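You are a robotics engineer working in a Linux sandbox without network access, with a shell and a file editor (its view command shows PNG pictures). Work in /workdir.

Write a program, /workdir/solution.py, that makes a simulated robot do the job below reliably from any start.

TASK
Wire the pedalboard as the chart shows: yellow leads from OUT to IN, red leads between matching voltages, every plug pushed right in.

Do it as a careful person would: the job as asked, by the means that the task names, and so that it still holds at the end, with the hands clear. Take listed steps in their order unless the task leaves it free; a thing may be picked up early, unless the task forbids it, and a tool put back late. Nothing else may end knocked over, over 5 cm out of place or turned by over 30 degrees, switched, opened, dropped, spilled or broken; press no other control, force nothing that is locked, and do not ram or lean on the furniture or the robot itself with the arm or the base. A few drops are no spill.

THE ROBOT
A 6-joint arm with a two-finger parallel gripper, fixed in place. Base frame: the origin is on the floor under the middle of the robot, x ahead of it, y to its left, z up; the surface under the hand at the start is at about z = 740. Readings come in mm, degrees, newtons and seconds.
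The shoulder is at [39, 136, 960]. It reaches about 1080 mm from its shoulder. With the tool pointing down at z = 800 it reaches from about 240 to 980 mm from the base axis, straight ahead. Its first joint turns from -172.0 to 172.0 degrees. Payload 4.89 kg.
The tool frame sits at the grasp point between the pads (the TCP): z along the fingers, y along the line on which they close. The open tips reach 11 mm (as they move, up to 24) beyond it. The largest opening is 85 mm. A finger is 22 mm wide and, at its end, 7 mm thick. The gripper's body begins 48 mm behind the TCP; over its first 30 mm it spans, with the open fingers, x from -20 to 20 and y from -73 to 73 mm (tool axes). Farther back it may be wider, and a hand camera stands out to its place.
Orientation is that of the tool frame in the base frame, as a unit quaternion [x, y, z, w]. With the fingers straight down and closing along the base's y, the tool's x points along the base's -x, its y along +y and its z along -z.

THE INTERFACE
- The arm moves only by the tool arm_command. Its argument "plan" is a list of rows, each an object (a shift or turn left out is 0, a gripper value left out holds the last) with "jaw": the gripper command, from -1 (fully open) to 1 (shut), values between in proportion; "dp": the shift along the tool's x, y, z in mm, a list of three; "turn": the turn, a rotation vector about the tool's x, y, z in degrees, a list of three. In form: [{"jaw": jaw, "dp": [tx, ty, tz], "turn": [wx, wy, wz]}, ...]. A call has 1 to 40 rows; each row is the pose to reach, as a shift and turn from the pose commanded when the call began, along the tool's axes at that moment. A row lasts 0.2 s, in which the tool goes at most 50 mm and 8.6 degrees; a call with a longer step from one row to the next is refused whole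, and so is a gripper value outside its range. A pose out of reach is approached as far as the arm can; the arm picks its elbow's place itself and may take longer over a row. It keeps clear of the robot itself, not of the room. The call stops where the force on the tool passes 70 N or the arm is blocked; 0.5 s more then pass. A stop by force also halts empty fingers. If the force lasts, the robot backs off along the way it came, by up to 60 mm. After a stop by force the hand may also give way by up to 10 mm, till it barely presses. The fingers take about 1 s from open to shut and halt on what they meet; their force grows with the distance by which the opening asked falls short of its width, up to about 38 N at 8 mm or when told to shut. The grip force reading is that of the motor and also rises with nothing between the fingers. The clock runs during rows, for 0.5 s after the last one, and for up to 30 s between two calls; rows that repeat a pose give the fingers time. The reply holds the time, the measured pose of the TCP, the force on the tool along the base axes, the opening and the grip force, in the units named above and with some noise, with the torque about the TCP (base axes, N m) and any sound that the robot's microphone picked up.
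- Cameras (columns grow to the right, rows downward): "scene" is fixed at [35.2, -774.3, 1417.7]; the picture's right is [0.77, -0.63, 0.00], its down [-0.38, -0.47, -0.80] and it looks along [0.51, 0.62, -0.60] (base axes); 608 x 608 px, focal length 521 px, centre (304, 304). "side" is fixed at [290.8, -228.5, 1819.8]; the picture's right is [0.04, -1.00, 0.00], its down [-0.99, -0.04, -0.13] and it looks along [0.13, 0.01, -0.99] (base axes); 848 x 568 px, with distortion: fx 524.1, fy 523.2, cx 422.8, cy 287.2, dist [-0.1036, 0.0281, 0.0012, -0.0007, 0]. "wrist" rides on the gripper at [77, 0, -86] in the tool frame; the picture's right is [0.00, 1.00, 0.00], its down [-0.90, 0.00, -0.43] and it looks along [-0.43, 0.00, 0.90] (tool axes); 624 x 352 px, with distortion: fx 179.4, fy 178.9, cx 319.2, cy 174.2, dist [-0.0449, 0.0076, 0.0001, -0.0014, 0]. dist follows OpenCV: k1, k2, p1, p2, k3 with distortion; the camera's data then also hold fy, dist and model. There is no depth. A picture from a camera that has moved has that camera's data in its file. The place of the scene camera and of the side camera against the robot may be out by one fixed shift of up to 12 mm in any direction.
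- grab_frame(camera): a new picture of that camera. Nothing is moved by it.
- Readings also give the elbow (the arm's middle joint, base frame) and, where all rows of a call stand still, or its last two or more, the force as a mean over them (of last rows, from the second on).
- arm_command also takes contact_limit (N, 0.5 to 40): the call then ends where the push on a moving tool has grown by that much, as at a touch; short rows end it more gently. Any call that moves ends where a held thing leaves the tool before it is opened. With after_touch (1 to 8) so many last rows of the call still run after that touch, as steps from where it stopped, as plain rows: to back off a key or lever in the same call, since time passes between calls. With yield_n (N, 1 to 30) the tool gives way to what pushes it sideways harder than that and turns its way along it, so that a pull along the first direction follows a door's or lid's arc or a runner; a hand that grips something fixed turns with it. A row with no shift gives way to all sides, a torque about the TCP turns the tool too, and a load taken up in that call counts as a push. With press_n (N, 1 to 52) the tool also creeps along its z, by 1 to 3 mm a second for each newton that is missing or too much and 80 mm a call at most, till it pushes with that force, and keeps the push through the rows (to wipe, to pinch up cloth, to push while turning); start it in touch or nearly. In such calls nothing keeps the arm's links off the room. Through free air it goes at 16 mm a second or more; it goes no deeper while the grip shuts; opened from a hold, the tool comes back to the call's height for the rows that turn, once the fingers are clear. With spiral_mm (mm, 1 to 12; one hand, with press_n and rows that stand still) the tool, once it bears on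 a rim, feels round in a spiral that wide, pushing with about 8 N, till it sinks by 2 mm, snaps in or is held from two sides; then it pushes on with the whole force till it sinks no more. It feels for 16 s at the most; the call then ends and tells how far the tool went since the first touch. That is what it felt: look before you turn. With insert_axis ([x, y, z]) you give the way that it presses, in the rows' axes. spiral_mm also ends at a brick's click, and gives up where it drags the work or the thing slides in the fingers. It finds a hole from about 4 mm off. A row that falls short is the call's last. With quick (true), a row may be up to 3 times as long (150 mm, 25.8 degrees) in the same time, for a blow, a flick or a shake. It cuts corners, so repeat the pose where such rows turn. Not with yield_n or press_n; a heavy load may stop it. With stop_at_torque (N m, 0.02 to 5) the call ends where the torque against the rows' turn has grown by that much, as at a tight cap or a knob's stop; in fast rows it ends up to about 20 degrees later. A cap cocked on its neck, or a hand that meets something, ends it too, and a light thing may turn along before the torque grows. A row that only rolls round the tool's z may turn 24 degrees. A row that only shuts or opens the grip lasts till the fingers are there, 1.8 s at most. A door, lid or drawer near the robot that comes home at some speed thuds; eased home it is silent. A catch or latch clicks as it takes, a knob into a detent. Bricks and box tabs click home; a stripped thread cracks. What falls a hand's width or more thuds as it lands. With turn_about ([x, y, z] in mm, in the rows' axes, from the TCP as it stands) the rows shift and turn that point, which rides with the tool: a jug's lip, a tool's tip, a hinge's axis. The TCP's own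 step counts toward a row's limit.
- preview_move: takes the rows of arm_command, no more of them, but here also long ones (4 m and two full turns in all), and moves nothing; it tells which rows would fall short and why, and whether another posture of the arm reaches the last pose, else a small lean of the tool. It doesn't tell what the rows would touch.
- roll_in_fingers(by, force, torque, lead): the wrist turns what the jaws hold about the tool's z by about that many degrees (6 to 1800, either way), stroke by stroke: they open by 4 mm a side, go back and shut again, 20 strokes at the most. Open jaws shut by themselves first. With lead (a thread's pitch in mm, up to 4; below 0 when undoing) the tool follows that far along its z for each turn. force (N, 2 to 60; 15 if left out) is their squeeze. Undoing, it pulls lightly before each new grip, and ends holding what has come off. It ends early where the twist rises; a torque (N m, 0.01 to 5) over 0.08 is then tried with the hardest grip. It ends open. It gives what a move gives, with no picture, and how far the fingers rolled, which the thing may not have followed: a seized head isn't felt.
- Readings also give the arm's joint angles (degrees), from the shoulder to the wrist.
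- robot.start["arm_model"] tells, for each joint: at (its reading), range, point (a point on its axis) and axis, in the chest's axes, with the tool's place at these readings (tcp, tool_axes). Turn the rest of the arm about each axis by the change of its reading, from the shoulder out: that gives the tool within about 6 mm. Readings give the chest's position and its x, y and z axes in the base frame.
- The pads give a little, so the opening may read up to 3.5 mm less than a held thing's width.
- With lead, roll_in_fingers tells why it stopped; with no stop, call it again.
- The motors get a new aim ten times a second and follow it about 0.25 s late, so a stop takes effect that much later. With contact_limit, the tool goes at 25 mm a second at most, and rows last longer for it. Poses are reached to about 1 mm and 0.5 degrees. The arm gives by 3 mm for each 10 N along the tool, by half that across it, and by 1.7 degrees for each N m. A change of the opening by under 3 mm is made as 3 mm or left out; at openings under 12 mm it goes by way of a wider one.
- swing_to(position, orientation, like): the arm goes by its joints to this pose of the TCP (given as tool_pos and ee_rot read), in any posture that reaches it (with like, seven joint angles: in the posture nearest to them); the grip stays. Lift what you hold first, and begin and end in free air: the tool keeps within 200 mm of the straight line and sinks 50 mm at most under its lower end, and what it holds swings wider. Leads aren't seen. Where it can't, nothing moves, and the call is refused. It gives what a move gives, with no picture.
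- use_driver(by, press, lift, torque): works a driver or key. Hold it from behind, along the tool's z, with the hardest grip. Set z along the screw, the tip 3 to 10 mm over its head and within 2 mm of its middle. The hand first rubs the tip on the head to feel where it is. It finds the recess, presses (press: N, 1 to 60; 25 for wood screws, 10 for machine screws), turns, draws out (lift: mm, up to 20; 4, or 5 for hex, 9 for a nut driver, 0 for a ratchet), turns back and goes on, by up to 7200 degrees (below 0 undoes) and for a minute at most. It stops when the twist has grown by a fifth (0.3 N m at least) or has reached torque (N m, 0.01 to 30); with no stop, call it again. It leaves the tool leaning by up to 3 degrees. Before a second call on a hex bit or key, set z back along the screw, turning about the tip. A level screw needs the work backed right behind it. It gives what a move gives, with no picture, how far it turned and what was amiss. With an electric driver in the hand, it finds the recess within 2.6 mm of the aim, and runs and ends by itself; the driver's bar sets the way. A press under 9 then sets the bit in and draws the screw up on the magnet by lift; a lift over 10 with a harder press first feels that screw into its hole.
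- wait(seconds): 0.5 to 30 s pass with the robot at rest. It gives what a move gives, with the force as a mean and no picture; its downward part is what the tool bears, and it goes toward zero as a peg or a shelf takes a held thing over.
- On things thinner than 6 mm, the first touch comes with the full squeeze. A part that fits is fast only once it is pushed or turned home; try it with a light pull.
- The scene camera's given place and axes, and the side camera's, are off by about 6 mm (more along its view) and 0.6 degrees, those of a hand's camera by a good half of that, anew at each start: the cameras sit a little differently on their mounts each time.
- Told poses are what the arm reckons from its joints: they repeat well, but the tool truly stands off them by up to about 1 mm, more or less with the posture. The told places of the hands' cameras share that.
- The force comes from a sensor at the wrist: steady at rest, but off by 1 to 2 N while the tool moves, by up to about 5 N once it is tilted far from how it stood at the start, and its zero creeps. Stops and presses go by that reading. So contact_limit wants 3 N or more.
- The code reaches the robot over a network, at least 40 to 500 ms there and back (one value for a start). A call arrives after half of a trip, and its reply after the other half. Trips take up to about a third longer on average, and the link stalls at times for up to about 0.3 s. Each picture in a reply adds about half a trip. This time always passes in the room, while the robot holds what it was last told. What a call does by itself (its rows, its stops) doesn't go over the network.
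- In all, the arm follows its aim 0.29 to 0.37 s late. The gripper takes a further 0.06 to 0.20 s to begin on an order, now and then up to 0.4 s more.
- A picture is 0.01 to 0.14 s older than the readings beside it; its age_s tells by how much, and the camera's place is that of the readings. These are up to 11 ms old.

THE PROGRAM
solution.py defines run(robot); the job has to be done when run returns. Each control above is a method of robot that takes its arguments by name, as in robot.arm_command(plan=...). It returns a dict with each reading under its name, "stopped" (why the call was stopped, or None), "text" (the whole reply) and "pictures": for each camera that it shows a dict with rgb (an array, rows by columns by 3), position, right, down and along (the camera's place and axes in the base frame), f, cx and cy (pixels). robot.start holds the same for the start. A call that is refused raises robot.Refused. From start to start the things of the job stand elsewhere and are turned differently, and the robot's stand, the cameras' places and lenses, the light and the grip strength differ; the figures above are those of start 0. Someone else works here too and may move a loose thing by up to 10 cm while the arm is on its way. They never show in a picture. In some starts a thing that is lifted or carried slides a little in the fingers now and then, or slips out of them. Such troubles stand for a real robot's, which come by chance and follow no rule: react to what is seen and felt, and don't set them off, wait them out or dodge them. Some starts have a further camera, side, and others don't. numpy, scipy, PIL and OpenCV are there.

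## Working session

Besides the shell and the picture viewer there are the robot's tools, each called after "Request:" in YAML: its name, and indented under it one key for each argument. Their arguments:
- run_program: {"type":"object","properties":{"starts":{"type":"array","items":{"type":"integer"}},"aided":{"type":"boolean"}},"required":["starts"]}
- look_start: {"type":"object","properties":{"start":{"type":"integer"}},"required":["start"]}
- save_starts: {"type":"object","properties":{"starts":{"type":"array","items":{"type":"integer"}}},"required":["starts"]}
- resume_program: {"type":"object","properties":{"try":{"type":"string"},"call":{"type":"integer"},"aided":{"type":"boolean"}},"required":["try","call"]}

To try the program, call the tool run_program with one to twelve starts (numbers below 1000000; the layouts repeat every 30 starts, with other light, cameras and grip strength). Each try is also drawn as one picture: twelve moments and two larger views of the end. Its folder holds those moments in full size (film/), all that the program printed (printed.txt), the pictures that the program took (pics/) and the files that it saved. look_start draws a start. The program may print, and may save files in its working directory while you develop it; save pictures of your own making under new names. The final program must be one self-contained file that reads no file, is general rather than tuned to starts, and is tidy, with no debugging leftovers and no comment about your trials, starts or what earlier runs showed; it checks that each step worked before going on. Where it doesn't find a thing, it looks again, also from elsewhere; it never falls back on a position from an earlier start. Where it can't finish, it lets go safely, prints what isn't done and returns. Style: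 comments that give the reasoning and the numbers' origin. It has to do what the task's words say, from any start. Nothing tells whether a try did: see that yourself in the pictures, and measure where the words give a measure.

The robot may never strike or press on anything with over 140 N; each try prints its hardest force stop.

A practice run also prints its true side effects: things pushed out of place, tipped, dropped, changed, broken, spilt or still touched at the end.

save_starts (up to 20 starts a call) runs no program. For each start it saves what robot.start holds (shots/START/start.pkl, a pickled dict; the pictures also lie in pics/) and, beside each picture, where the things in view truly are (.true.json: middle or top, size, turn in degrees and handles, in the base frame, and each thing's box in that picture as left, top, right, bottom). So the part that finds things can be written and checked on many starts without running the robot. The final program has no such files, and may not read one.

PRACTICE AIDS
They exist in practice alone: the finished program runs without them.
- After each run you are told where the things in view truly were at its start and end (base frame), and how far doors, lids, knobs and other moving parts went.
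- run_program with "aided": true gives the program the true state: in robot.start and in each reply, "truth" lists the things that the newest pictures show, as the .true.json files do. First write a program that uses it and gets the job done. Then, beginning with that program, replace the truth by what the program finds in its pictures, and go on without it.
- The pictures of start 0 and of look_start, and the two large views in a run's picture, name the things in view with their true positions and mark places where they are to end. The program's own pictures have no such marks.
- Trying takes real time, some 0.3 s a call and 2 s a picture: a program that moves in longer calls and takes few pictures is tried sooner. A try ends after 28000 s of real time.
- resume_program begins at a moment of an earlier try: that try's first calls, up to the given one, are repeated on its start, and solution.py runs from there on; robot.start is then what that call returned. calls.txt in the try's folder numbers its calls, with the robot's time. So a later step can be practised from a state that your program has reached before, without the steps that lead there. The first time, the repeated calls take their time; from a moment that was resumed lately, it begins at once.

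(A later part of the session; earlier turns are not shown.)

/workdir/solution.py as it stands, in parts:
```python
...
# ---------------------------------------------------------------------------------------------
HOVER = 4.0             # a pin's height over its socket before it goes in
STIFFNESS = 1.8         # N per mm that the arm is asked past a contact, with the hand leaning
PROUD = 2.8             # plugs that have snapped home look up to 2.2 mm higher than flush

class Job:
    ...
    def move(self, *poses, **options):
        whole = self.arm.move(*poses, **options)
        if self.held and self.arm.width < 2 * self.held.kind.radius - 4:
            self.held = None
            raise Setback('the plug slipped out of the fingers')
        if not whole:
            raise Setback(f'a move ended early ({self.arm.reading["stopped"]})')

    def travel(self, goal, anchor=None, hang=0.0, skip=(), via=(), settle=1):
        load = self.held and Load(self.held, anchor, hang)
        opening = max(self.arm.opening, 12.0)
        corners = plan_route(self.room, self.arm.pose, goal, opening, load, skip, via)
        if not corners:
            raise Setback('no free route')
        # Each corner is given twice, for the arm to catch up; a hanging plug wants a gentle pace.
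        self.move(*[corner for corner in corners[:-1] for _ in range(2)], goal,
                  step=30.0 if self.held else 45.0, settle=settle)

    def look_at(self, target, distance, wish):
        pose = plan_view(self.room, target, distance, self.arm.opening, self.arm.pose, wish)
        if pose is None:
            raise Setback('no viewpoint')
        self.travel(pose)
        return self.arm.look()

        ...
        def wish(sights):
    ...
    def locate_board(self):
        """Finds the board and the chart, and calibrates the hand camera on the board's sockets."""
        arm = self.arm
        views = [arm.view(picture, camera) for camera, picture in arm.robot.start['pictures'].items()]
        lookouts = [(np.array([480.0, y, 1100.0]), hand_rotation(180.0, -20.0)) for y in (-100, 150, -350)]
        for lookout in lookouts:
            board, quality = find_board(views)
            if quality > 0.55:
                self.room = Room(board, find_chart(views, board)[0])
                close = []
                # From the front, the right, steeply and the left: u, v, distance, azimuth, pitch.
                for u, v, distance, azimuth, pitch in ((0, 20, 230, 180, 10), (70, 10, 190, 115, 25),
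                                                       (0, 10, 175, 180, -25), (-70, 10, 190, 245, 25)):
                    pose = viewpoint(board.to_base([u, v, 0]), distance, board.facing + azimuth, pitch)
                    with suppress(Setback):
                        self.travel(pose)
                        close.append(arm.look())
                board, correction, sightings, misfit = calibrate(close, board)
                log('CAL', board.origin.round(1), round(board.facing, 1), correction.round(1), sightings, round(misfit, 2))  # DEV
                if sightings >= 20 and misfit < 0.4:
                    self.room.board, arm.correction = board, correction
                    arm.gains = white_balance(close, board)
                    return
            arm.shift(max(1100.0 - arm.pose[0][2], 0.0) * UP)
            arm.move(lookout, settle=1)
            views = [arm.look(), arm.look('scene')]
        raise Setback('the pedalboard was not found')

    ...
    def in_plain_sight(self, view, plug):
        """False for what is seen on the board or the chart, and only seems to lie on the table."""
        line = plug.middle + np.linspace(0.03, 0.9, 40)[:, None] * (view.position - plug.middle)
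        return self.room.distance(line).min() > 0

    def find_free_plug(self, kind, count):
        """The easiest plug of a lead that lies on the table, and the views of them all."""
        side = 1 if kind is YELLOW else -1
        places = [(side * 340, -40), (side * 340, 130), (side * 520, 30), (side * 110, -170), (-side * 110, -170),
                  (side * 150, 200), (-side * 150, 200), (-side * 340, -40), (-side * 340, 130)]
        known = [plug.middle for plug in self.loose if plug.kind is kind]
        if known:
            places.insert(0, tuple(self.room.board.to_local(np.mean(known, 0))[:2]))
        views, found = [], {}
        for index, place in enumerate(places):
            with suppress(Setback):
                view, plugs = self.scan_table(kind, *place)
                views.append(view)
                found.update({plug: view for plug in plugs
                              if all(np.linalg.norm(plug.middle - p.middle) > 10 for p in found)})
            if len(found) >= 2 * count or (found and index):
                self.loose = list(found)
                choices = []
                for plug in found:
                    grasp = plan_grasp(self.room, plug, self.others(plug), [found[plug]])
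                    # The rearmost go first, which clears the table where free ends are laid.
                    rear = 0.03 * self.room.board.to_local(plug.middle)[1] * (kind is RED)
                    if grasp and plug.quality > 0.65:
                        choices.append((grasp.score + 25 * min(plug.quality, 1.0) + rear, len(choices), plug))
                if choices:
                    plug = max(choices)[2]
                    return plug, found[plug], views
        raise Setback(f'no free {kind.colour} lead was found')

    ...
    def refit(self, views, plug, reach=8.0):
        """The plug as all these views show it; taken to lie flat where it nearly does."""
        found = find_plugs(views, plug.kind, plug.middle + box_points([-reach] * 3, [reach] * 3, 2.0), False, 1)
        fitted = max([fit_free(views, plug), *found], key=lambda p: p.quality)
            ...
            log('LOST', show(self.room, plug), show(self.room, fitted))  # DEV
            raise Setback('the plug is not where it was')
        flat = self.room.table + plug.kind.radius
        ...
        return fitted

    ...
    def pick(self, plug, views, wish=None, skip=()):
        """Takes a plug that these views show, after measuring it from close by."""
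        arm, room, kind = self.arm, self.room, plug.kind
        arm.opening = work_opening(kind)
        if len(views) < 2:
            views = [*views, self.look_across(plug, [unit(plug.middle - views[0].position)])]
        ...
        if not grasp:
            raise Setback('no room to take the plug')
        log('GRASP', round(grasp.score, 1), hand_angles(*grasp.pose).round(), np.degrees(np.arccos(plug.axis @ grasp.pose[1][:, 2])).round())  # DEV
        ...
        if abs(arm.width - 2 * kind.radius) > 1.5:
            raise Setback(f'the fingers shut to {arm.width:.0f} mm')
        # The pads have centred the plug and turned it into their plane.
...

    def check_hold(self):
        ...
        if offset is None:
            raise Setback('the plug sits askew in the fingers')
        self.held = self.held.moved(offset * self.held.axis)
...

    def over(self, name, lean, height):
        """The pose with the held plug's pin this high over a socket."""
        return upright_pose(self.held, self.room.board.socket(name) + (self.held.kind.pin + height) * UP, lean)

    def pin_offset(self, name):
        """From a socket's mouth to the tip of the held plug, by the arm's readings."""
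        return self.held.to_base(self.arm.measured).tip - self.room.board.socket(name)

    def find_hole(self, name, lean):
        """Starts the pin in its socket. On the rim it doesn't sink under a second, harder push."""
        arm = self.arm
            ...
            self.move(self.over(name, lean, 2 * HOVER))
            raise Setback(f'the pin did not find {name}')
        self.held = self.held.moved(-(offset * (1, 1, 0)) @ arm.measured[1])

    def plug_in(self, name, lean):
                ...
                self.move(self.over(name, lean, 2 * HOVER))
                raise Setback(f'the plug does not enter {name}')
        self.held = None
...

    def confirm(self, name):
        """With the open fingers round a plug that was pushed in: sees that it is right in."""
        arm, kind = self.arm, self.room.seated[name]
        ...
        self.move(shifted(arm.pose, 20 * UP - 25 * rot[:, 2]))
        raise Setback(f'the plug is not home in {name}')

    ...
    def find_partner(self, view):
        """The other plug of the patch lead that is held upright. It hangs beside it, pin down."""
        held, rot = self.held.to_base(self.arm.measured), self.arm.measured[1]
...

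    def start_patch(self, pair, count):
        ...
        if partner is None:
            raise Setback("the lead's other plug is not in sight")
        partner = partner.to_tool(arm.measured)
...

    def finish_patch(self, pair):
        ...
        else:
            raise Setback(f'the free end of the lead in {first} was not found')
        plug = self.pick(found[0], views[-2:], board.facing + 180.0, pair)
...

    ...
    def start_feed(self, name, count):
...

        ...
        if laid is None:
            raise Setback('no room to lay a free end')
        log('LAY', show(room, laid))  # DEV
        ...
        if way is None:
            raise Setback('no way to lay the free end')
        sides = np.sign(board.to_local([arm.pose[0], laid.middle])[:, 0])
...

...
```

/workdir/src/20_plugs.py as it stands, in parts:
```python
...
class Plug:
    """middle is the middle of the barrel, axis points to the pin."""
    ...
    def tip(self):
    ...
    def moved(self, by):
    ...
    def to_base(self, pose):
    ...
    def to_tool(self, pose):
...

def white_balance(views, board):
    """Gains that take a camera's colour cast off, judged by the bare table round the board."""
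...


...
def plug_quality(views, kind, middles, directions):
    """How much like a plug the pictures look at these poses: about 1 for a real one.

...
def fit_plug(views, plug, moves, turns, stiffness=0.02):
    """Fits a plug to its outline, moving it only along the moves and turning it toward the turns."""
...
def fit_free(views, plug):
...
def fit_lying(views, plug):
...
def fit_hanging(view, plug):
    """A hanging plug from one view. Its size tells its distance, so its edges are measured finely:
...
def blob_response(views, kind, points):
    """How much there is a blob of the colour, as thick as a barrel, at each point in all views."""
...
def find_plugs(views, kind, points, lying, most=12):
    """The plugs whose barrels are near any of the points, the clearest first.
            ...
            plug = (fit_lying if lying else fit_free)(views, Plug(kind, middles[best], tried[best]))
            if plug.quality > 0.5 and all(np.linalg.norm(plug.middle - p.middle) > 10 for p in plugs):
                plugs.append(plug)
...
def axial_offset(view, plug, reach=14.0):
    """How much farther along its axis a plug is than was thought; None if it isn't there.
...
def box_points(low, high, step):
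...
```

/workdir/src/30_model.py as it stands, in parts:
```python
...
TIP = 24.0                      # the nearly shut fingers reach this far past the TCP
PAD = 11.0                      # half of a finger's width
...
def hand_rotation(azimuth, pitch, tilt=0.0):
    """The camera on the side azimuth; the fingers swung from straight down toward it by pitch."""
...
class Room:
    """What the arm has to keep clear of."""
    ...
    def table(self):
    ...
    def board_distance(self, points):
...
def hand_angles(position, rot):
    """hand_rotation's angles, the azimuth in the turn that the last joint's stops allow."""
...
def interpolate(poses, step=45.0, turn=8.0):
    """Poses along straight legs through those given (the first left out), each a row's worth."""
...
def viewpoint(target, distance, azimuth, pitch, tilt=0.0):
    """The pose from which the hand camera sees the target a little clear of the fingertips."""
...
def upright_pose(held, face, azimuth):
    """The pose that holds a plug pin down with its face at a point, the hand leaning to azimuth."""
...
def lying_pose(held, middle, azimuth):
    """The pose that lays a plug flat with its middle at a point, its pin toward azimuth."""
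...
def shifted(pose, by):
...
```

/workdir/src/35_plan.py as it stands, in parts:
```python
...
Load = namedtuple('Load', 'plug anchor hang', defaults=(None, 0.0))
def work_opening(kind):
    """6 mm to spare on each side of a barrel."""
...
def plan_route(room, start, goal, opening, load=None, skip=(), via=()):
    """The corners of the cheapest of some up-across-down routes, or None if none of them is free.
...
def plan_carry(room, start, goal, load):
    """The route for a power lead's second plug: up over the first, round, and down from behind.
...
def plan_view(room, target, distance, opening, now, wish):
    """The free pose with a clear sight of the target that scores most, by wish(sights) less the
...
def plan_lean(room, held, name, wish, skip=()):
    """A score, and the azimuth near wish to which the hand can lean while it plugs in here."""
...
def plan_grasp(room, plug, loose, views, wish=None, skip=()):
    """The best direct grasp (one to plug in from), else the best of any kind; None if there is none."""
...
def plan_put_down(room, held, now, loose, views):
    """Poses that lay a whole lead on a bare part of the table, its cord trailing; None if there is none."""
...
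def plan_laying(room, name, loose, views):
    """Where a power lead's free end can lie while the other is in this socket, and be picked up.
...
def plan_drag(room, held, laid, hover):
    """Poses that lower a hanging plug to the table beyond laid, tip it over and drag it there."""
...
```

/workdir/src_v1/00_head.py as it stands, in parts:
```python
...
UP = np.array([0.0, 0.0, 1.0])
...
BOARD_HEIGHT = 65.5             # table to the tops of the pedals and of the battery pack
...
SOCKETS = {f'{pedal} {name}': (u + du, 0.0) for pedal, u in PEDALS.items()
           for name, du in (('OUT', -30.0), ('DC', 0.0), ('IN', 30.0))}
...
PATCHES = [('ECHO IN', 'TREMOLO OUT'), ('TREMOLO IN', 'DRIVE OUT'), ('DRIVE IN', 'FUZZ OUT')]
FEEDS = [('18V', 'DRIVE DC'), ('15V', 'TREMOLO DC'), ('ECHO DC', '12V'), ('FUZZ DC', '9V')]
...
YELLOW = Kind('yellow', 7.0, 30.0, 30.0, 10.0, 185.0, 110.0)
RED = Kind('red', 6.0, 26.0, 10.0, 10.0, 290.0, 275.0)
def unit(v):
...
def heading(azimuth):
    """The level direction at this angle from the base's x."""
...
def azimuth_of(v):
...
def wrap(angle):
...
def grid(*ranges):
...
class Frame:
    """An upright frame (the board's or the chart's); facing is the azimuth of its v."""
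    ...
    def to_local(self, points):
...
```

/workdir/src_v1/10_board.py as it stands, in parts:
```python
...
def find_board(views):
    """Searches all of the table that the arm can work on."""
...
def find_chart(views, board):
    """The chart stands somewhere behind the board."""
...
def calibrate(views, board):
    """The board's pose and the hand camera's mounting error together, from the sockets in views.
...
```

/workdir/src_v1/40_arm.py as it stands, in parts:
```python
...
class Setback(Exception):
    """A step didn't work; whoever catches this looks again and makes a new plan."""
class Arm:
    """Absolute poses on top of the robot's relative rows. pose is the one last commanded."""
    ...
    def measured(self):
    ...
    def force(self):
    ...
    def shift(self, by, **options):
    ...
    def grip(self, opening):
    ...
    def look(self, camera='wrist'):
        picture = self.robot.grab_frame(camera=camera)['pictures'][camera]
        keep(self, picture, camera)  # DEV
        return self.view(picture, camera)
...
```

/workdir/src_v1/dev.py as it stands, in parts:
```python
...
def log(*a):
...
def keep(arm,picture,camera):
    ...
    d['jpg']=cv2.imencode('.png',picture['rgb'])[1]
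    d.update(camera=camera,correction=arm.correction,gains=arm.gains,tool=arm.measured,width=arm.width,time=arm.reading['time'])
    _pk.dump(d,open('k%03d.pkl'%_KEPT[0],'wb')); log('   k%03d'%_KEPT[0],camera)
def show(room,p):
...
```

```bash
cd /workdir && cat > src/50_job.py <<'E'
# ---------------------------------------------------------------------------------------------
# Looking for things.
# ---------------------------------------------------------------------------------------------
class Lookout:
    """Moves the arm about and finds the board and the plugs."""

    def __init__(self, robot):
        self.arm = Arm(robot)
        self.room = None
        self.held = None        # the plug between the fingers, in the tool frame
        self.loose = []         # the free plugs that were last seen on the table
        self.scans = []         # views of the table, the newest last

    def move(self, *poses, **options):
        whole = self.arm.move(*poses, **options)
        if self.held and self.arm.width < 2 * self.held.kind.radius - 4:
            self.held = None
            raise Setback('the plug slipped out of the fingers')
        if not whole:
            raise Setback(f'a move ended early ({self.arm.reading["stopped"]})')

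    def travel(self, goal, anchor=None, hang=0.0, skip=(), via=(), settle=1):
        load = self.held and Load(self.held, anchor, hang)
        corners = plan_route(self.room, self.arm.pose, goal, max(self.arm.opening, 12.0), load, skip, via)
        if not corners:
            raise Setback('no free route')
        # Each corner is given twice, for the arm to catch up; a hanging plug wants a gentle pace.
        self.move(*[corner for corner in corners[:-1] for _ in range(2)], goal,
                  step=30.0 if self.held else 45.0, settle=settle)

    def look_at(self, target, distance, wish, earlier=()):
        """The view that scores most by wish(sights), at least 25 degrees off the earlier views."""
        def score(sights):
            same = [sights @ unit(target - view.position) > np.cos(np.radians(25)) for view in earlier]
            return wish(sights) - 5.0 * np.sum(same, 0)

        pose = plan_view(self.room, target, distance, self.arm.opening, self.arm.pose, score)
        if pose is None:
            raise Setback('no viewpoint')
        self.travel(pose)
        return self.arm.look()

    def look_down_at(self, target, distance, earlier=()):
        return self.look_at(target, distance, lambda sights: -3 * sights[:, 2], earlier)

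    def look_across(self, plug, earlier):
        """A close view from the side that adds most to an earlier view of the plug."""
        before = unit(plug.middle - earlier.position)
        return self.look_at(plug.middle, 150.0, lambda sights: 1.5 * np.abs(np.cross(sights, plug.axis) @ before),
                            [earlier])

    def locate_board(self):
        """Finds the board and the chart, and calibrates the hand camera on the board's sockets."""
        arm = self.arm
        views = [arm.view(picture, camera) for camera, picture in arm.robot.start['pictures'].items()]
        lookouts = [(np.array([480.0, y, 1100.0]), hand_rotation(180.0, -20.0)) for y in (-100, 150, -350)]
        for lookout in lookouts:
            board, quality = find_board(views)
            if quality > 0.55:
                self.room = Room(board, find_chart(views, board)[0])
                close = []
                # From the front, the right, steeply and the left: u, v, distance, azimuth, pitch.
                for u, v, distance, azimuth, pitch in ((0, 20, 230, 180, 10), (70, 10, 190, 115, 25),
                                                       (0, 10, 175, 180, -25), (-70, 10, 190, 245, 25)):
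                    pose = viewpoint(board.to_base([u, v, 0]), distance, board.facing + azimuth, pitch)
                    with suppress(Setback):
                        self.travel(pose)
                        close.append(arm.look())
                board, correction, sightings, misfit = calibrate(close, board)
                log('CAL', board.origin.round(1), round(board.facing, 1), correction.round(1), sightings, round(misfit, 2))  # DEV
                if sightings >= 20 and misfit < 0.4:
                    self.room.board, arm.correction = board, correction
                    arm.gains = white_balance(close, board)
                    return
            arm.shift(max(1100.0 - arm.pose[0][2], 0.0) * UP)
            arm.move(lookout, settle=1)
            views = [arm.look(), arm.look('scene')]
        raise Setback('the pedalboard was not found')

    def scan_table(self, kind, u, v):
        """Looks down at this part of the table: {each plug that lies there: its views}."""
        board, height = self.room.board, kind.radius - BOARD_HEIGHT
        view = self.look_down_at(board.to_base([u, v, height]), 240.0)
        self.scans = [*self.scans[-7:], view]
        points = board.to_base(box_points((u - 190, v - 190, height), (u + 190, v + 190, height), 2.5))
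        points = points[self.room.distance(points) > 3]
        plugs = [plug for plug in find_plugs([view], kind, points, True) if self.in_plain_sight(view, plug)]
        log('SCAN', kind.colour, round(u), round(v), [show(self.room, p) for p in plugs])  # DEV
        return {plug: [view] for plug in plugs}

    def in_plain_sight(self, view, plug):
        """False for what is seen on the board or the chart, and only seems to lie on the table."""
        line = plug.middle + np.linspace(0.03, 0.9, 40)[:, None] * (view.position - plug.middle)
        return self.room.distance(line).min() > 0

    def scan_board(self, kind, u, v):
        """The same for a part of the board, where a plug may lie or lean any way, so it takes two views."""
        room, views = self.room, []
        for _ in range(2):
            views.append(self.look_down_at(room.board.to_base([u, v, 10]), 190.0, views))
        points = room.board.to_base(box_points((u - 120, v - 120, -58), (u + 120, v + 120, 60), 3.5))
        points = points[blob_response(views, kind, points) > 0.2]
        plugs = [plug for plug in find_plugs(views, kind, points[room.distance(points) > 3], False, 4)
                 if room.distance(plug.middle[None])[0] > 2]
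        log('BOARD', kind.colour, round(u), round(v), [show(room, p) for p in plugs])  # DEV
        return {plug: views for plug in plugs}

    def scan(self, kind, u, v):
        return (self.scan_board if abs(u) < 215 and abs(v) < 110 else self.scan_table)(kind, u, v)

    def find_lead(self, kind, count):
        """The easiest plug of count leads that are not plugged in anywhere, and its views."""
        side = 1 if kind is YELLOW else -1
        places = [(side * 340, -40), (side * 340, 130), (side * 520, 30), (side * 130, 0), (-side * 130, 0), (0, 0),
                  (side * 110, -170), (-side * 110, -170), (side * 150, 200), (-side * 150, 200),
                  (-side * 340, -40), (-side * 340, 130)]
        known = [plug.middle for plug in self.loose if plug.kind is kind]
        if known:
            places.insert(0, tuple(self.room.board.to_local(np.mean(known, 0))[:2]))
        found = {}
        for index, place in enumerate(places):
            with suppress(Setback):
                found.update({plug: views for plug, views in self.scan(kind, *place).items()
                              if plug.quality > 0.65 and all(apart(plug, other) for other in found)})
            if len(found) >= 2 * count or (found and index):
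                self.loose, choices = list(found), {}
                for plug, views in found.items():
                    grasp = plan_grasp(self.room, plug, self.others(plug), views)
                    # The rearmost red ones go first, which clears the table where free ends are laid.
                    rear = 0.03 * self.room.board.to_local(plug.middle)[1] * (kind is RED)
                    if grasp:
                        choices[plug] = grasp.score + 25 * min(plug.quality, 1.0) + rear + 50 * grasp.direct
                if choices:
                    plug = max(choices, key=choices.get)
                    return plug, found[plug]
        raise Setback(f'no free {kind.colour} lead was found')

    def find_free_end(self, first, guess):
        """The other plug of the lead that is in this socket, and its views. guess: where it was left."""
        room, kind = self.room, guess.kind
        anchor = room.plug_in(first, kind).tail
        u, v = SOCKETS[first]
        around = [(u, 0), (u - 90, 30), (u + 90, 30), (np.copysign(300, u), 0), (u, 190), (u, -170)]
        for place in [room.board.to_local(guess.middle)[:2], *around]:
            found = {}
            with suppress(Setback):
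                found = self.scan(kind, *place)

            def doubt(plug):
                # Leads that haven't been used lie where they lay, their two plugs side by side.
                old = any(not apart(plug, other) and plug.axis @ other.axis > 0.9 for other in self.loose)
                paired = any(abs(np.linalg.norm(plug.middle - other.middle) - 42) < 6 and plug.axis @ other.axis > 0.97
                             for other in found)
                return (min(np.linalg.norm(plug.middle - guess.middle), 100) + 20 * (1 - plug.axis @ guess.axis)
                        + 150 * old + 70 * paired + 150 * max(0.8 - plug.quality, 0))

            near = [plug for plug in found if np.linalg.norm(plug.tail - anchor) < kind.cord and doubt(plug) < 150]
            if near:
                plug = min(near, key=doubt)
                self.loose = [other for other in found if other is not plug] or self.loose
                return plug, found[plug]
        raise Setback(f'the free end of the lead in {first} was not found')

    def others(self, plug):
        return [other for other in self.loose if apart(plug, other)]

    def refit(self, views, plug, reach):
        """The plug as all these views show it; taken to lie flat where it nearly does."""
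        found = find_plugs(views, plug.kind, plug.middle + box_points([-reach] * 3, [reach] * 3, 2.0), False, 1)
        fitted = max([fit_free(views, plug), *found], key=lambda p: p.quality)
        if fitted.quality < 0.55 or np.linalg.norm(fitted.middle - plug.middle) > 2 * reach:
            log('LOST', show(self.room, plug), show(self.room, fitted))  # DEV
            raise Setback('the plug is not where it was')
        flat = self.room.table + plug.kind.radius
        log('FIT', len(views), show(self.room, fitted))  # DEV
        if fitted.middle[2] < flat + 1.5 and abs(fitted.axis[2]) < 0.06:
            level = Plug(plug.kind, np.append(fitted.middle[:2], flat), unit(fitted.axis * (1, 1, 0)))
            fitted = fit_lying(views, level)
        return fitted


# ---------------------------------------------------------------------------------------------
# Handling plugs.
# ---------------------------------------------------------------------------------------------
HOVER = 4.0             # a pin's height over its socket before it goes in
GRIP_PUSH = 18.0        # N; from about 21 N on a barrel slides through the pads
MOST_PUSH = 55.0        # N; a push fit takes 45 N at most
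TUG = 7.0               # N; a cord that pulls this hard has caught, and from 15 N on it drags the board
PROUD = 3.0             # plugs that have snapped home look up to 2.2 mm higher than flush


class Handler(Lookout):
    """Takes plugs, puts them down and plugs them in."""

    def pick(self, plug, views, wish=None, skip=()):
        """Takes a plug that these views show, after measuring it from close by.

        Returns where it was, and whether it is held in a way that it can be plugged in.
        """
        arm, room, kind = self.arm, self.room, plug.kind
        arm.opening = work_opening(kind)
        if len(views) < 2 and plug.middle[2] < room.table + 20:
            views = [*views, self.look_across(plug, views[0])]
            plug = self.refit(views, plug, 8.0)
        grasp = plan_grasp(room, plug, self.others(plug), views, wish, skip)
        if grasp:
            self.travel(shifted(grasp.pose, grasp.approach), skip=skip)
            views = [*views, arm.look()]
            plug = self.refit(views, plug, 5.0)
            grasp = plan_grasp(room, plug, self.others(plug), views, azimuth_of(grasp.pose[1][:, 0]), skip)
        if not grasp:
            raise Setback('no room to take the plug')
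        log('GRASP', round(grasp.score, 1), hand_angles(*grasp.pose).round(), np.degrees(np.arccos(plug.axis @ grasp.pose[1][:, 2])).round(), grasp.direct)  # DEV
        if np.linalg.norm(grasp.pose[0] + grasp.approach - arm.pose[0]) > 10:
            self.travel(shifted(grasp.pose, grasp.approach), skip=skip)
        self.move(shifted(grasp.pose, grasp.approach / 3), grasp.pose, step=20.0, settle=1)
        held = plug.to_tool(arm.measured)
        arm.grip(0.0)
        if abs(arm.width - 2 * kind.radius) > 1.5:
            raise Setback(f'the fingers shut to {arm.width:.0f} mm')
        # The pads have centred the plug and turned it into their plane.
        self.held = Plug(kind, held.middle * (1, 0, 1), unit(held.axis * (1, 0, 1)))
        self.loose = self.others(plug)
        return plug, grasp.direct

    def let_go(self):
        """Opens the fingers a little, and rises clear of what they held."""
        self.held = None
        self.arm.grip(work_opening(YELLOW))
        self.arm.move(shifted(self.arm.pose, 20 * UP), step=20.0)
        self.arm.move(shifted(self.arm.pose, 10 * UP - 25 * self.arm.pose[1][:, 2]))

    def carry_lead(self, goal, settle):
        """Lifts a whole lead by the plug that is held until it hangs free, then takes it to the goal."""
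        room, hang = self.room, self.held.kind.hang
        here = self.arm.pose[0]
        beneath = room.board.origin[2] if room.board_distance(np.append(here[:2], 790.0)) < 20 else room.table
        via = [np.append(here[:2], max(here[2], beneath + hang + 45))]
        sides = np.sign(room.board.to_local([here, goal[0]])[:, 0])
        if self.held.kind is RED and sides[0] != sides[1]:
            # To the far side it goes in front of the sockets, where nothing stands high.
            via += [room.board.to_base([230 * side, -60, hang + 50]) for side in sides]
        self.travel(goal, hang=hang, via=via, settle=settle)

    def put_down(self):
        """Lays the lead that is held where it is easy to take."""
        kind = self.held.kind
        way = plan_put_down(self.room, self.held, self.arm.pose[0], self.loose, self.scans)
        if way is None:
            raise Setback('no room to put the lead down')
        self.carry_lead(way[0], 3)
        self.move(*way[1:], step=15.0, settle=2)
        self.loose.append(self.held.to_base(self.arm.measured))
        log('PUT', show(self.room, self.loose[-1]))  # DEV
        self.let_go()

    def check_hold(self):
        """Follows a plug that has slid along in the fingers. Returns the view."""
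        view = self.arm.look()
        offset = axial_offset(view, self.held.to_base(self.arm.measured))
        log('HOLD', offset, in_hand(self))  # DEV
        if offset is None:
            raise Setback('the plug sits askew in the fingers')
        self.held = self.held.moved(offset * self.held.axis)
        return view

    def over(self, name, lean, height):
        """The pose with the held plug's pin this high over a socket."""
        return upright_pose(self.held, self.room.board.socket(name) + (self.held.kind.pin + height) * UP, lean)

    def pin_offset(self, name):
        """From a socket's mouth to the tip of the held plug, by the arm's readings."""
        return self.held.to_base(self.arm.measured).tip - self.room.board.socket(name)

    def find_hole(self, name, lean):
        """Starts the pin in its socket. On the rim it doesn't sink under a second, harder push."""
        arm = self.arm
        self.move(self.over(name, lean, -3.0), step=8.0, settle=1)
        first = self.pin_offset(name)[2]
        self.move(self.over(name, lean, -7.0), step=8.0, settle=1)
        rim = self.pin_offset(name)[2]
        log('PROBE', round(first, 1), round(rim, 1), arm.force.round(1))  # DEV
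        if first - rim > 0.6:
            return
        self.move(self.over(name, lean, rim + 1.0))
        arm.shift(np.zeros(3), settle=4, press_n=10, spiral_mm=7, insert_axis=(-UP @ arm.pose[1]).tolist())
        offset = self.pin_offset(name)
        log('SPIRAL', offset.round(1))  # DEV
        if offset[2] > rim - 1.0 and np.linalg.norm(offset[:2]) > 3.0:
            self.move(self.over(name, lean, 3 * HOVER))
            raise Setback(f'the pin did not find {name}')
        self.held = self.held.moved(-(offset * (1, 1, 0)) @ arm.measured[1])

    def plug_in(self, name, lean, started=False):
        """From over a socket, or with the pin started in it: pushes the held plug in and lets go."""
        arm, kind = self.arm, self.held.kind
        arm.snapped, rest = False, arm.force
        if not started:
            self.find_hole(name, lean)
        height = min(self.pin_offset(name)[2], -7.0)
        while (arm.force - rest)[2] < GRIP_PUSH - 3 and height > -kind.pin - 14:
            # A side load jams the pin, so the hand gives way to it: the arm takes 7 N for a mm.
            self.held = self.held.moved(-((arm.force - rest) * (1, 1, 0) / 7) @ arm.pose[1])
            height -= min((GRIP_PUSH - (arm.force - rest)[2]) / STIFFNESS + 1, 8.0)
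            self.move(self.over(name, lean, height), step=8.0, settle=2)
            log('PUSH', self.pin_offset(name).round(1), (arm.force - rest).round(1), arm.snapped)  # DEV
        self.move(arm.measured)
        if not arm.snapped:
            self.check_hold()
            if self.pin_offset(name)[2] > -2.0:
                self.move(self.over(name, lean, 3 * HOVER))
                raise Setback(f'the plug does not enter {name}')
        self.held = None
        arm.grip(2 * kind.radius + 8)
        self.room.seated[name] = kind
        self.confirm(name)

    def confirm(self, name):
        """With the open fingers round a plug that was pushed in: sees that it is right in."""
        arm, kind = self.arm, self.room.seated[name]
        home, rot = self.room.plug_in(name, kind), arm.pose[1]
        # With the pads beside the boot, the camera sees all of the barrel.
        beside_boot = (home.tail - 2 * UP - rot @ (PAD, 0, TIP), rot)
        for attempt in range(4):
            self.move(beside_boot, step=20.0, turn=5.0, settle=1)
            offset = axial_offset(arm.look(), home, kind.pin + 4)
            log('SEAT', name, offset, arm.snapped)  # DEV
            if offset is None:
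                right_in = arm.snapped
            else:
                right_in = offset > -PROUD and (arm.snapped or attempt > 0)
            if right_in or attempt == 3 or offset is not None and offset < 1 - kind.pin:
                break
            self.press_home(home.moved((4.0 if offset is None else -offset) * UP))
        self.move(shifted(arm.pose, 20 * UP - 25 * rot[:, 2]))
        if not right_in:
            del self.room.seated[name]
            raise Setback(f'the plug is not home in {name}')

    def press_home(self, plug):
        """Shut on the boot, the fingers bear on the barrel's shoulder, and can push with any force.

        They stand upright for it, as a leaning hand gives sideways and jams the plug; only for a
        patch lead they lean enough to pass its arch.
        """
        arm, opening = self.arm, self.arm.opening
        azimuth = hand_angles(*arm.pose)[0]
        pitch, back, lift = (-20.0, 6.0, 6.0) if plug.kind is YELLOW else (0.0, 0.0, 2.0)
        rot = hand_rotation(azimuth, pitch)
        tips = plug.tail + (lift - plug.kind.boot) * UP + back * heading(azimuth)
        self.move((tips - TIP * rot[:, 2], rot), step=10.0, turn=5.0, settle=2)
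        arm.grip(0.0)
        arm.snapped, rest = False, arm.force
        for _ in range(int((plug.kind.pin + 40) / 5)):
            if arm.snapped or (arm.force - rest)[2] > MOST_PUSH - 5 * STIFFNESS:
                break
            self.move(shifted(arm.pose, -5 * UP), settle=2)
        log('PRESS', arm.width, (arm.force - rest).round(1), arm.snapped)  # DEV
        self.move(arm.measured)
        arm.grip(opening)


# ---------------------------------------------------------------------------------------------
# The job.
# ---------------------------------------------------------------------------------------------
class Job(Handler):
    def __init__(self, robot):
        super().__init__(robot)
        self.free_end = None        # where the other plug of a lead that is half plugged in was left

    def take_lead(self, kind, count):
        """Takes a plug of a free lead, after laying the lead nearer if it is out of easy reach."""
        for _ in range(3):
            if self.pick(*self.find_lead(kind, count))[1]:
                return
            self.put_down()
        raise Setback(f'no {kind.colour} plug can be taken the right way round')

    def lead_along(self, way, name, lean):
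        """Takes a lead's second plug along a way to its socket and plugs it in, or else takes it back."""
        try:
            self.move(*way[1:], step=20.0, contact_limit=TUG)
            self.move(way[-1], settle=2)
            self.check_hold()
            self.plug_in(name, lean)
        except Setback:
            if self.held:
                positions, rots = interpolate([shifted(way[0], 3 * UP)] * 2 + way[1:], 20.0)
                apart = (np.linalg.norm(positions - self.arm.pose[0], axis=1)
                         + 50 * np.linalg.norm(rots - self.arm.pose[1], axis=(1, 2)))
                self.move(*list(zip(positions, rots))[np.argmin(apart)::-1], settle=1)
                self.free_end = self.held.to_base(self.arm.measured)
                self.let_go()
            raise

    # ----------------------------------------------------------------------------- patch leads
    def find_partner(self, view):
        """The other plug of the patch lead that is held upright. It hangs beside it, pin down."""
        held, rot = self.held.to_base(self.arm.measured), self.arm.measured[1]
        places = grid(np.arange(-80, 81, 2.5), np.arange(-70, 16, 2.5))
        places = places[np.abs(places[:, 0]) > 17]
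        points = held.middle - 8 * unit(rot[:, 0] * (1, 1, 0)) + places[:, :1] * rot[:, 1] + places[:, 1:] * UP
        points = points[np.argsort(-blob_response([view], YELLOW, points))[:150]]
        tilts = np.radians(np.arange(-40, 41, 8))[:, None]
        middles, tried = np.broadcast_arrays(points[:, None], np.sin(tilts) * rot[:, 1] - np.cos(tilts) * UP)
        scores = plug_quality([view], YELLOW, middles, tried)
        best = np.unravel_index(np.argmax(scores), scores.shape)
        partner = fit_plug([view], Plug(YELLOW, middles[best], tried[best]), np.eye(3), rot[:, 1][None], 0.1)
        if partner.quality < 0.55:
            log('NO PARTNER', show(self.room, partner))  # DEV
            return None
        partner = fit_hanging(view, partner)
        log('PARTNER', ((partner.tip - held.tip) @ self.room.board.rot).round(), show(self.room, partner), true_miss(self, partner))  # DEV
        return partner

    def see_partner(self):
        partner = self.find_partner(self.check_hold())
        if partner is None:
            raise Setback("the lead's other plug is not in sight")
        return partner

    def stands_in(self, plug, name):
        """Whether a plug stands with its pin started in this socket."""
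        mouth = self.room.board.socket(name) - plug.tip
        return plug.axis[2] < -0.96 and mouth @ plug.axis < -2 and np.linalg.norm(np.cross(mouth, plug.axis)) < 4

    def start_patch(self, pair):
        """Lets the hanging plug of a patch lead drop into its socket, then plugs in the one held.

        Set down anywhere else, the stiff cord would push it over, often in between two pedals.
        """
        arm, room, board = self.arm, self.room, self.room.board
        middle = (board.socket(pair[0]) + board.socket(pair[1])) / 2
        front = board.facing + 180.0
        self.carry_lead(upright_pose(self.held, middle + 115 * UP, plan_lean(room, self.held, pair[0], front)[1]), 4)
        side = np.sign((self.see_partner().middle - self.held.to_base(arm.measured).middle) @ board.u)
        name, other = pair if side > 0 else pair[::-1]
        lean = plan_lean(room, self.held, name, front - 10 * side)[1]
        socket, aim = board.socket(other), board.socket(other) + 25 * UP
        for _ in range(5):
            # Its swing takes two seconds, ten rows, to die away.
            self.move(shifted(self.over(name, lean, 85.0), 12 * side * board.u), step=20.0, settle=10)
            for _ in range(3):
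                error = aim - self.see_partner().tip
                if np.linalg.norm(error[:2]) < 1.5:
                    break
                self.move(shifted(arm.pose, error), step=12.0, settle=10)
            self.move(shifted(arm.pose, (error[2] - 45) * UP), step=10.0, settle=3)
            view = arm.look()
            landed = self.find_partner(view)
            hover = self.over(name, lean, HOVER)
            self.move((np.append(hover[0][:2], arm.pose[0][2]), hover[1]), hover, step=8.0, settle=10)
            partner = self.find_partner(self.check_hold())
            if partner and self.stands_in(partner, other):
                break
            if landed:      # its tip was on the pedal, which tells its distance better than its size
                sight = landed.tip - view.position
                miss = view.position + sight * (socket[2] - view.position[2]) / sight[2] - socket
                log('MISS', (miss @ board.rot).round(1))  # DEV
                aim = aim - miss * min(1.0, 5.0 / np.linalg.norm(miss))
        self.free_end = partner or room.plug_in(other, YELLOW).moved(25 * UP)
        self.plug_in(name, lean)

    def finish_patch(self, pair):
        arm, room, board = self.arm, self.room, self.room.board
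        name, first = sorted(pair, key=lambda name: name in room.seated)
        front = board.facing + 180.0
        views = [arm.look()]
        plug = fit_free(views, self.free_end)
        log('STANDS', show(room, plug))  # DEV
        if plug.quality > 0.6 and self.stands_in(self.free_end, name):
            plug = fit_hanging(views[0], plug)
        else:
            plug, views = self.find_free_end(first, self.free_end)
        self.free_end = room.plug_in(name, YELLOW).moved(40 * UP)
        plug, direct = self.pick(plug, views, front, (name,))
        if self.stands_in(plug, name):
            lean = hand_angles(*arm.pose)[0]
            self.move(self.over(name, lean, self.pin_offset(name)[2]), turn=3.0, settle=2)
            self.plug_in(name, lean, started=True)
            return
        lean = plan_lean(room, self.held, name, front, (name,))[1]
        lifted = shifted(arm.pose, max(board.origin[2] + 2 * HOVER - plug.tip[2], 5.0) * UP)
        corners = plan_route(room, lifted, self.over(name, lean, HOVER), 14.0,
                             Load(self.held, room.plug_in(first, YELLOW).tail), (name,))
        if not direct or not corners:
            raise Setback('no way from the free end to its socket')
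        self.lead_along([arm.pose, lifted, *corners], name, lean)

    # ----------------------------------------------------------------------------- power leads
    def start_feed(self, name):
        """Plugs in the held end of a power lead, and on the way lays the other on the table.

        Left to hang, that end would drop between the pedals and the pack, out of the fingers' reach.
        """
        self.free_end = plan_laying(self.room, name, self.loose, self.scans[-2:])
        if self.free_end is None:
            raise Setback('no room to lay a free end')
        log('LAY', show(self.room, self.free_end))  # DEV
        lean = plan_lean(self.room, self.held, name, azimuth_of(-self.free_end.axis))[1]
        way = plan_drag(self.room, self.held, self.free_end, self.over(name, lean, HOVER))
        if way is None:
            raise Setback('no way to lay the free end')
        self.carry_lead(way[0], 4)
        self.move(*way[1:], step=20.0, settle=2)
        self.check_hold()
        self.plug_in(name, lean)

    def finish_feed(self, first, name):
        arm, room, board = self.arm, self.room, self.room.board
        anchor = room.plug_in(first, RED).tail
        self.free_end, direct = self.pick(*self.find_free_end(first, self.free_end))
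        lifted = shifted(arm.pose, 60 * UP + 15 * unit((anchor - self.free_end.tail) * (1, 1, 0)))
        if not direct:
            self.free_end = plan_laying(room, first, self.loose, self.scans[-2:]) or self.free_end
            down = lying_pose(self.held, self.free_end.middle + 2 * UP, azimuth_of(self.free_end.axis))
            self.move(lifted, step=20.0)
            self.travel(shifted(down, 30 * UP), anchor)
            self.move(down, step=15.0, settle=1)
            raise Setback('the free end had to be laid again')
        lean = plan_lean(room, self.held, name, azimuth_of(board.socket(name) - anchor))[1]
        corners = plan_carry(room, lifted, self.over(name, lean, HOVER), Load(self.held, anchor))
        if not corners:
            raise Setback('no way from the free end to its socket')
        self.lead_along([arm.pose, lifted, *corners], name, lean)

    # ----------------------------------------------------------------------------- the whole
    def wire(self, kind, pair, count):
        """Does what is left to do for one pair of sockets; count leads of the kind are not yet done."""
        self.arm.opening = work_opening(kind)
        if not any(name in self.room.seated for name in pair):
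            self.take_lead(kind, count)
            if kind is YELLOW:
                self.start_patch(pair)
            else:
                self.start_feed(pair[0])
        if kind is YELLOW:
            self.finish_patch(pair)
        else:
            self.finish_feed(*pair)

    def recover(self, pair):
        """After a setback: empties the hand and lifts it clear."""
        if self.held and not any(name in self.room.seated for name in pair):
            with suppress(Setback):
                self.put_down()
                return
        self.let_go()

    def wire_all(self):
        for kind, pairs in ((YELLOW, PATCHES), (RED, FEEDS)):
            for index, pair in enumerate(pairs):
                for _ in range(4):
                    try:
                        self.wire(kind, pair, len(pairs) - index)
                        break
                    except Setback as setback:
                        log('SETBACK', pair, setback)  # DEV
                        print(pair[0], setback)  # DEV
                        self.arm.look()  # DEV
                        self.recover(pair)


def run(robot):
    job = Job(robot)
    job.locate_board()
    job.wire_all()
    job.travel((job.room.board.to_base([0, -120, 260]), hand_rotation(180.0, 0.0)))
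    job.arm.look()  # DEV
    print(len(job.room.seated), 'in')
E
python3 - <<'E'
def sub(f,a,b,n=1):
    s=open(f).read(); assert s.count(a)>=1,(f,a); open(f,'w').write(s.replace(a,b,n))
sub('/workdir/src/20_plugs.py','''def white_balance(''','''def apart(plug, other):
    """Whether these are two plugs, and not two sightings of one."""
    return np.linalg.norm(plug.middle - other.middle) > 10


def white_balance(''')
sub('/workdir/src/20_plugs.py','all(np.linalg.norm(plug.middle - p.middle) > 10 for p in plugs)','all(apart(plug, other) for other in plugs)')
sub('/workdir/src/50_job.py','''HOVER = 4.0             # a pin's height over its socket before it goes in
''','''HOVER = 4.0             # a pin's height over its socket before it goes in
STIFFNESS = 1.8         # N for each mm that the arm is asked past a contact
''')
sub('/workdir/src/50_job.py','''                apart = (np.linalg.norm(positions - self.arm.pose[0], axis=1)
                         + 50 * np.linalg.norm(rots - self.arm.pose[1], axis=(1, 2)))
                self.move(*list(zip(positions, rots))[np.argmin(apart)::-1], settle=1)''','''                here = np.argmin(np.linalg.norm(positions - self.arm.pose[0], axis=1)
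                                 + 50 * np.linalg.norm(rots - self.arm.pose[1], axis=(1, 2)))
                self.move(*list(zip(positions, rots))[here::-1], settle=1)''')
sub('/workdir/src/50_job.py','''        kind = self.held.kind
        way = plan_put_down''','''        way = plan_put_down''')
sub('/workdir/src/40_arm.py','''        picture = self.robot.grab_frame(camera=camera)['pictures'][camera]
''','''        reply = self.robot.grab_frame(camera=camera)
        picture = reply['pictures'][camera]
        self.truth = reply.get('truth')  # DEV
''')
s=open('/workdir/src/dev.py').read()
s=s.replace("time=arm.reading['time'])","time=arm.reading['time'],truth=getattr(arm,'truth',None))")
s+='''
def _true(job,p):
    T=[t for t in (getattr(job.arm,'truth',None) or []) if t['name'].startswith(p.kind.colour) and t['name'].endswith('plug')]
    c=p.middle+p.axis*(10 if p.kind is YELLOW else 0)
    T=[t for t in T if np.linalg.norm(t['centre']-c)<25]
    return (min(T,key=lambda t:np.linalg.norm(t['centre']-c)),c) if T else (None,c)
def in_hand(job):
    t,c=_true(job,job.held.to_base(job.arm.measured)); r=job.arm.measured[1]
    return '' if t is None else 'true: out %.1f up %.1f tilt %d'%((t['centre']-c)@unit(r[:,0]*(1,1,0)),(t['centre']-c)[2],t['tilt'])
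def true_miss(job,p):
    t,c=_true(job,p)
    return '' if t is None else 'err %s at %s tilt %d'%(((c-t['centre'])@job.room.board.rot).round(1),job.room.board.to_local(t['centre']).round(),t['tilt'])
'''
open('/workdir/src/dev.py','w').write(s)
E
./build.sh d_none.py && cat > t8.py <<'E'
# offline: fetch + carry feasibility
exec(open('dl.py').read())
import time
B=pickle.load(open('boards.pkl','rb')); L=pickle.load(open('leads.pkl','rb'))
class A: pass
for s in range(int(sys.argv[1]),30,2):
    o,f,co,cf=B[s]; o=o.copy(); o[2]=805.5; room=Room(Frame(o,f),Frame(co,cf)); b=room.board; out=[]
    j=Job.__new__(Job); j.room=room; j.arm=A(); j.arm.opening=0; j.move=lambda *a,**k:None
    for pair in L[s]:
        P=[Plug(YELLOW if c=='yellow' else RED,m,a) for c,m,a in pair]
        G=[(plan_grasp(room,p,[q for q in P if q is not p],[]),p) for p in P]; G=[g for g in G if g[0]]
        if not G: out.append('NOGRASP'); continue
        g,p=max(G,key=lambda g:g[0].score+50*g[0].direct); j.held=p.to_tool(g.pose); j.arm.pose=g.pose
        try:
            if not g.direct:
                t=time.time(); way=plan_put_down(room,j.held,g.pose[0],[],[]); j.carry_lead(way[0],1)
                out.append('F%s%s %.0fs'%(hand_angles(*g.pose)[:2].round(),show(room,j.held.to_base(way[-1])),time.time()-t))
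            elif p.kind is YELLOW:
                for pr in PATCHES[::2]: j.carry_lead(upright_pose(j.held,(b.socket(pr[0])+b.socket(pr[1]))/2+115*UP,plan_lean(room,j.held,pr[0],f+180)[1]),1)
        except Setback as e: out.append(str(e))
    for p in PATCHES:
        for n in p: room.seated[n]=YELLOW
    for first,second in FEEDS:
        laid=plan_laying(room,first,[],[]); g=plan_grasp(room,laid,[],[]); room.seated[first]=RED
        held=laid.to_tool(g.pose); anchor=room.plug_in(first,RED).tail
        lean=plan_lean(room,held,second,azimuth_of(b.socket(second)-anchor))[1]
        r=plan_carry(room,shifted(g.pose,60*UP-15*laid.axis),upright_pose(held,b.socket(second)+14*UP,lean),Load(held,anchor))
        out.append('%d/%d/%d'%(b.to_local(r[0][0])[2],hand_angles(*r[0])[1].round(),wrap(lean-azimuth_of(b.socket(second)-anchor))) if r else 'X'); room.seated[second]=RED
    print(s,' '.join(out),flush=True)
E
(python3 t8.py 0 > o0.txt 2>&1 & python3 t8.py 1 > o1.txt 2>&1; wait); cat o0.txt o1.txt
```

```text
0 255/10/-54 255/10/31 255/10/-22 255/10/-131
2 F[292.  35.](320 -45 -57.0 az30 el-0 q1.00) 2s 255/10/-54 255/10/1 255/10/-22 X
4 255/10/-54 255/10/1 255/10/-22 255/10/-131
6 F[281.  35.](320 45 -57.0 az30 el-0 q1.00) 2s F[267.  35.](260 135 -57.0 az60 el-0 q1.00) 2s 255/10/-54 255/10/1 255/10/-14 255/10/-124
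8 255/10/-54 255/10/1 255/10/-22 255/10/-139
10 F[284.  35.](320 45 -57.0 az360 el-0 q1.00) 1s 255/10/-54 255/10/8 255/10/-22 255/10/-131
12 F[288.  35.](320 -90 -57.0 az360 el-0 q1.00) 1s F[249.  35.](320 0 -57.0 az30 el-0 q1.00) 2s 255/10/-54 255/10/1 255/10/-22 X
14 NOGRASP 255/0/-54 255/0/1 255/10/-14 255/10/-131
16 F[299.  35.](320 135 -57.0 az60 el-0 q1.00) 2s 255/10/-54 255/10/1 255/10/-22 255/10/-131
18 F[296.  35.](320 -45 -57.0 az360 el-0 q1.00) 2s F[270.  35.](320 -0 -57.0 az30 el-0 q1.00) 2s 255/10/-54 255/10/1 255/10/-22 255/10/-139
20 255/10/-54 255/10/1 255/10/-22 255/10/-139
22 255/10/-54 255/10/1 255/10/-22 255/10/-139
24 255/10/-54 255/10/1 255/10/-22 255/10/-139
26 255/10/-54 255/10/1 255/10/-22 255/10/-139
28 255/10/-54 255/10/1 255/10/-22 255/10/-131
1 255/10/-54 255/10/1 255/10/-22 255/10/-139
3 F[277.  35.](320 -45 -57.0 az30 el-0 q1.00) 2s 255/10/-54 255/0/1 255/10/-22 X
5 F[282.  35.](320 135 -57.0 az30 el-0 q1.00) 1s 255/10/-46 255/10/1 255/10/-14 255/10/55
7 F[275.  35.](260 90 -57.0 az30 el-0 q1.00) 1s 255/10/-54 255/10/1 255/10/-22 255/10/-131
9 255/10/-54 255/10/1 255/10/-22 255/10/-131
11 F[263.  35.](320 0 -57.0 az30 el-0 q1.00) 2s 255/10/-54 255/10/1 255/10/-22 255/10/-139
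13 F[265.  35.](320 45 -57.0 az30 el-0 q1.00) 1s 255/10/-54 255/10/1 255/10/-22 255/10/-139
15 F[272.  35.](320 -45 -57.0 az30 el-0 q1.00) 2s F[265.  35.](320 -45 -57.0 az30 el-0 q1.00) 2s 255/10/-54 255/10/1 255/10/-22 X
17 F[275.  35.](260 90 -57.0 az30 el-0 q1.00) 2s 255/10/-54 255/10/1 255/10/-22 255/10/-139
19 255/10/-54 255/10/1 255/10/-22 255/10/-139
21 255/10/-54 255/10/1 255/10/-14 255/10/-124
23 255/10/-54 255/10/1 255/10/-22 255/10/-131
25 255/10/-54 255/10/1 255/10/-22 255/10/55
27 F[291.  35.](320 90 -57.0 az30 el-0 q1.00) 1s 255/10/-54 255/10/1 255/10/-22 255/10/-139
29 255/10/-54 255/10/1 255/10/-22 255/10/55
```

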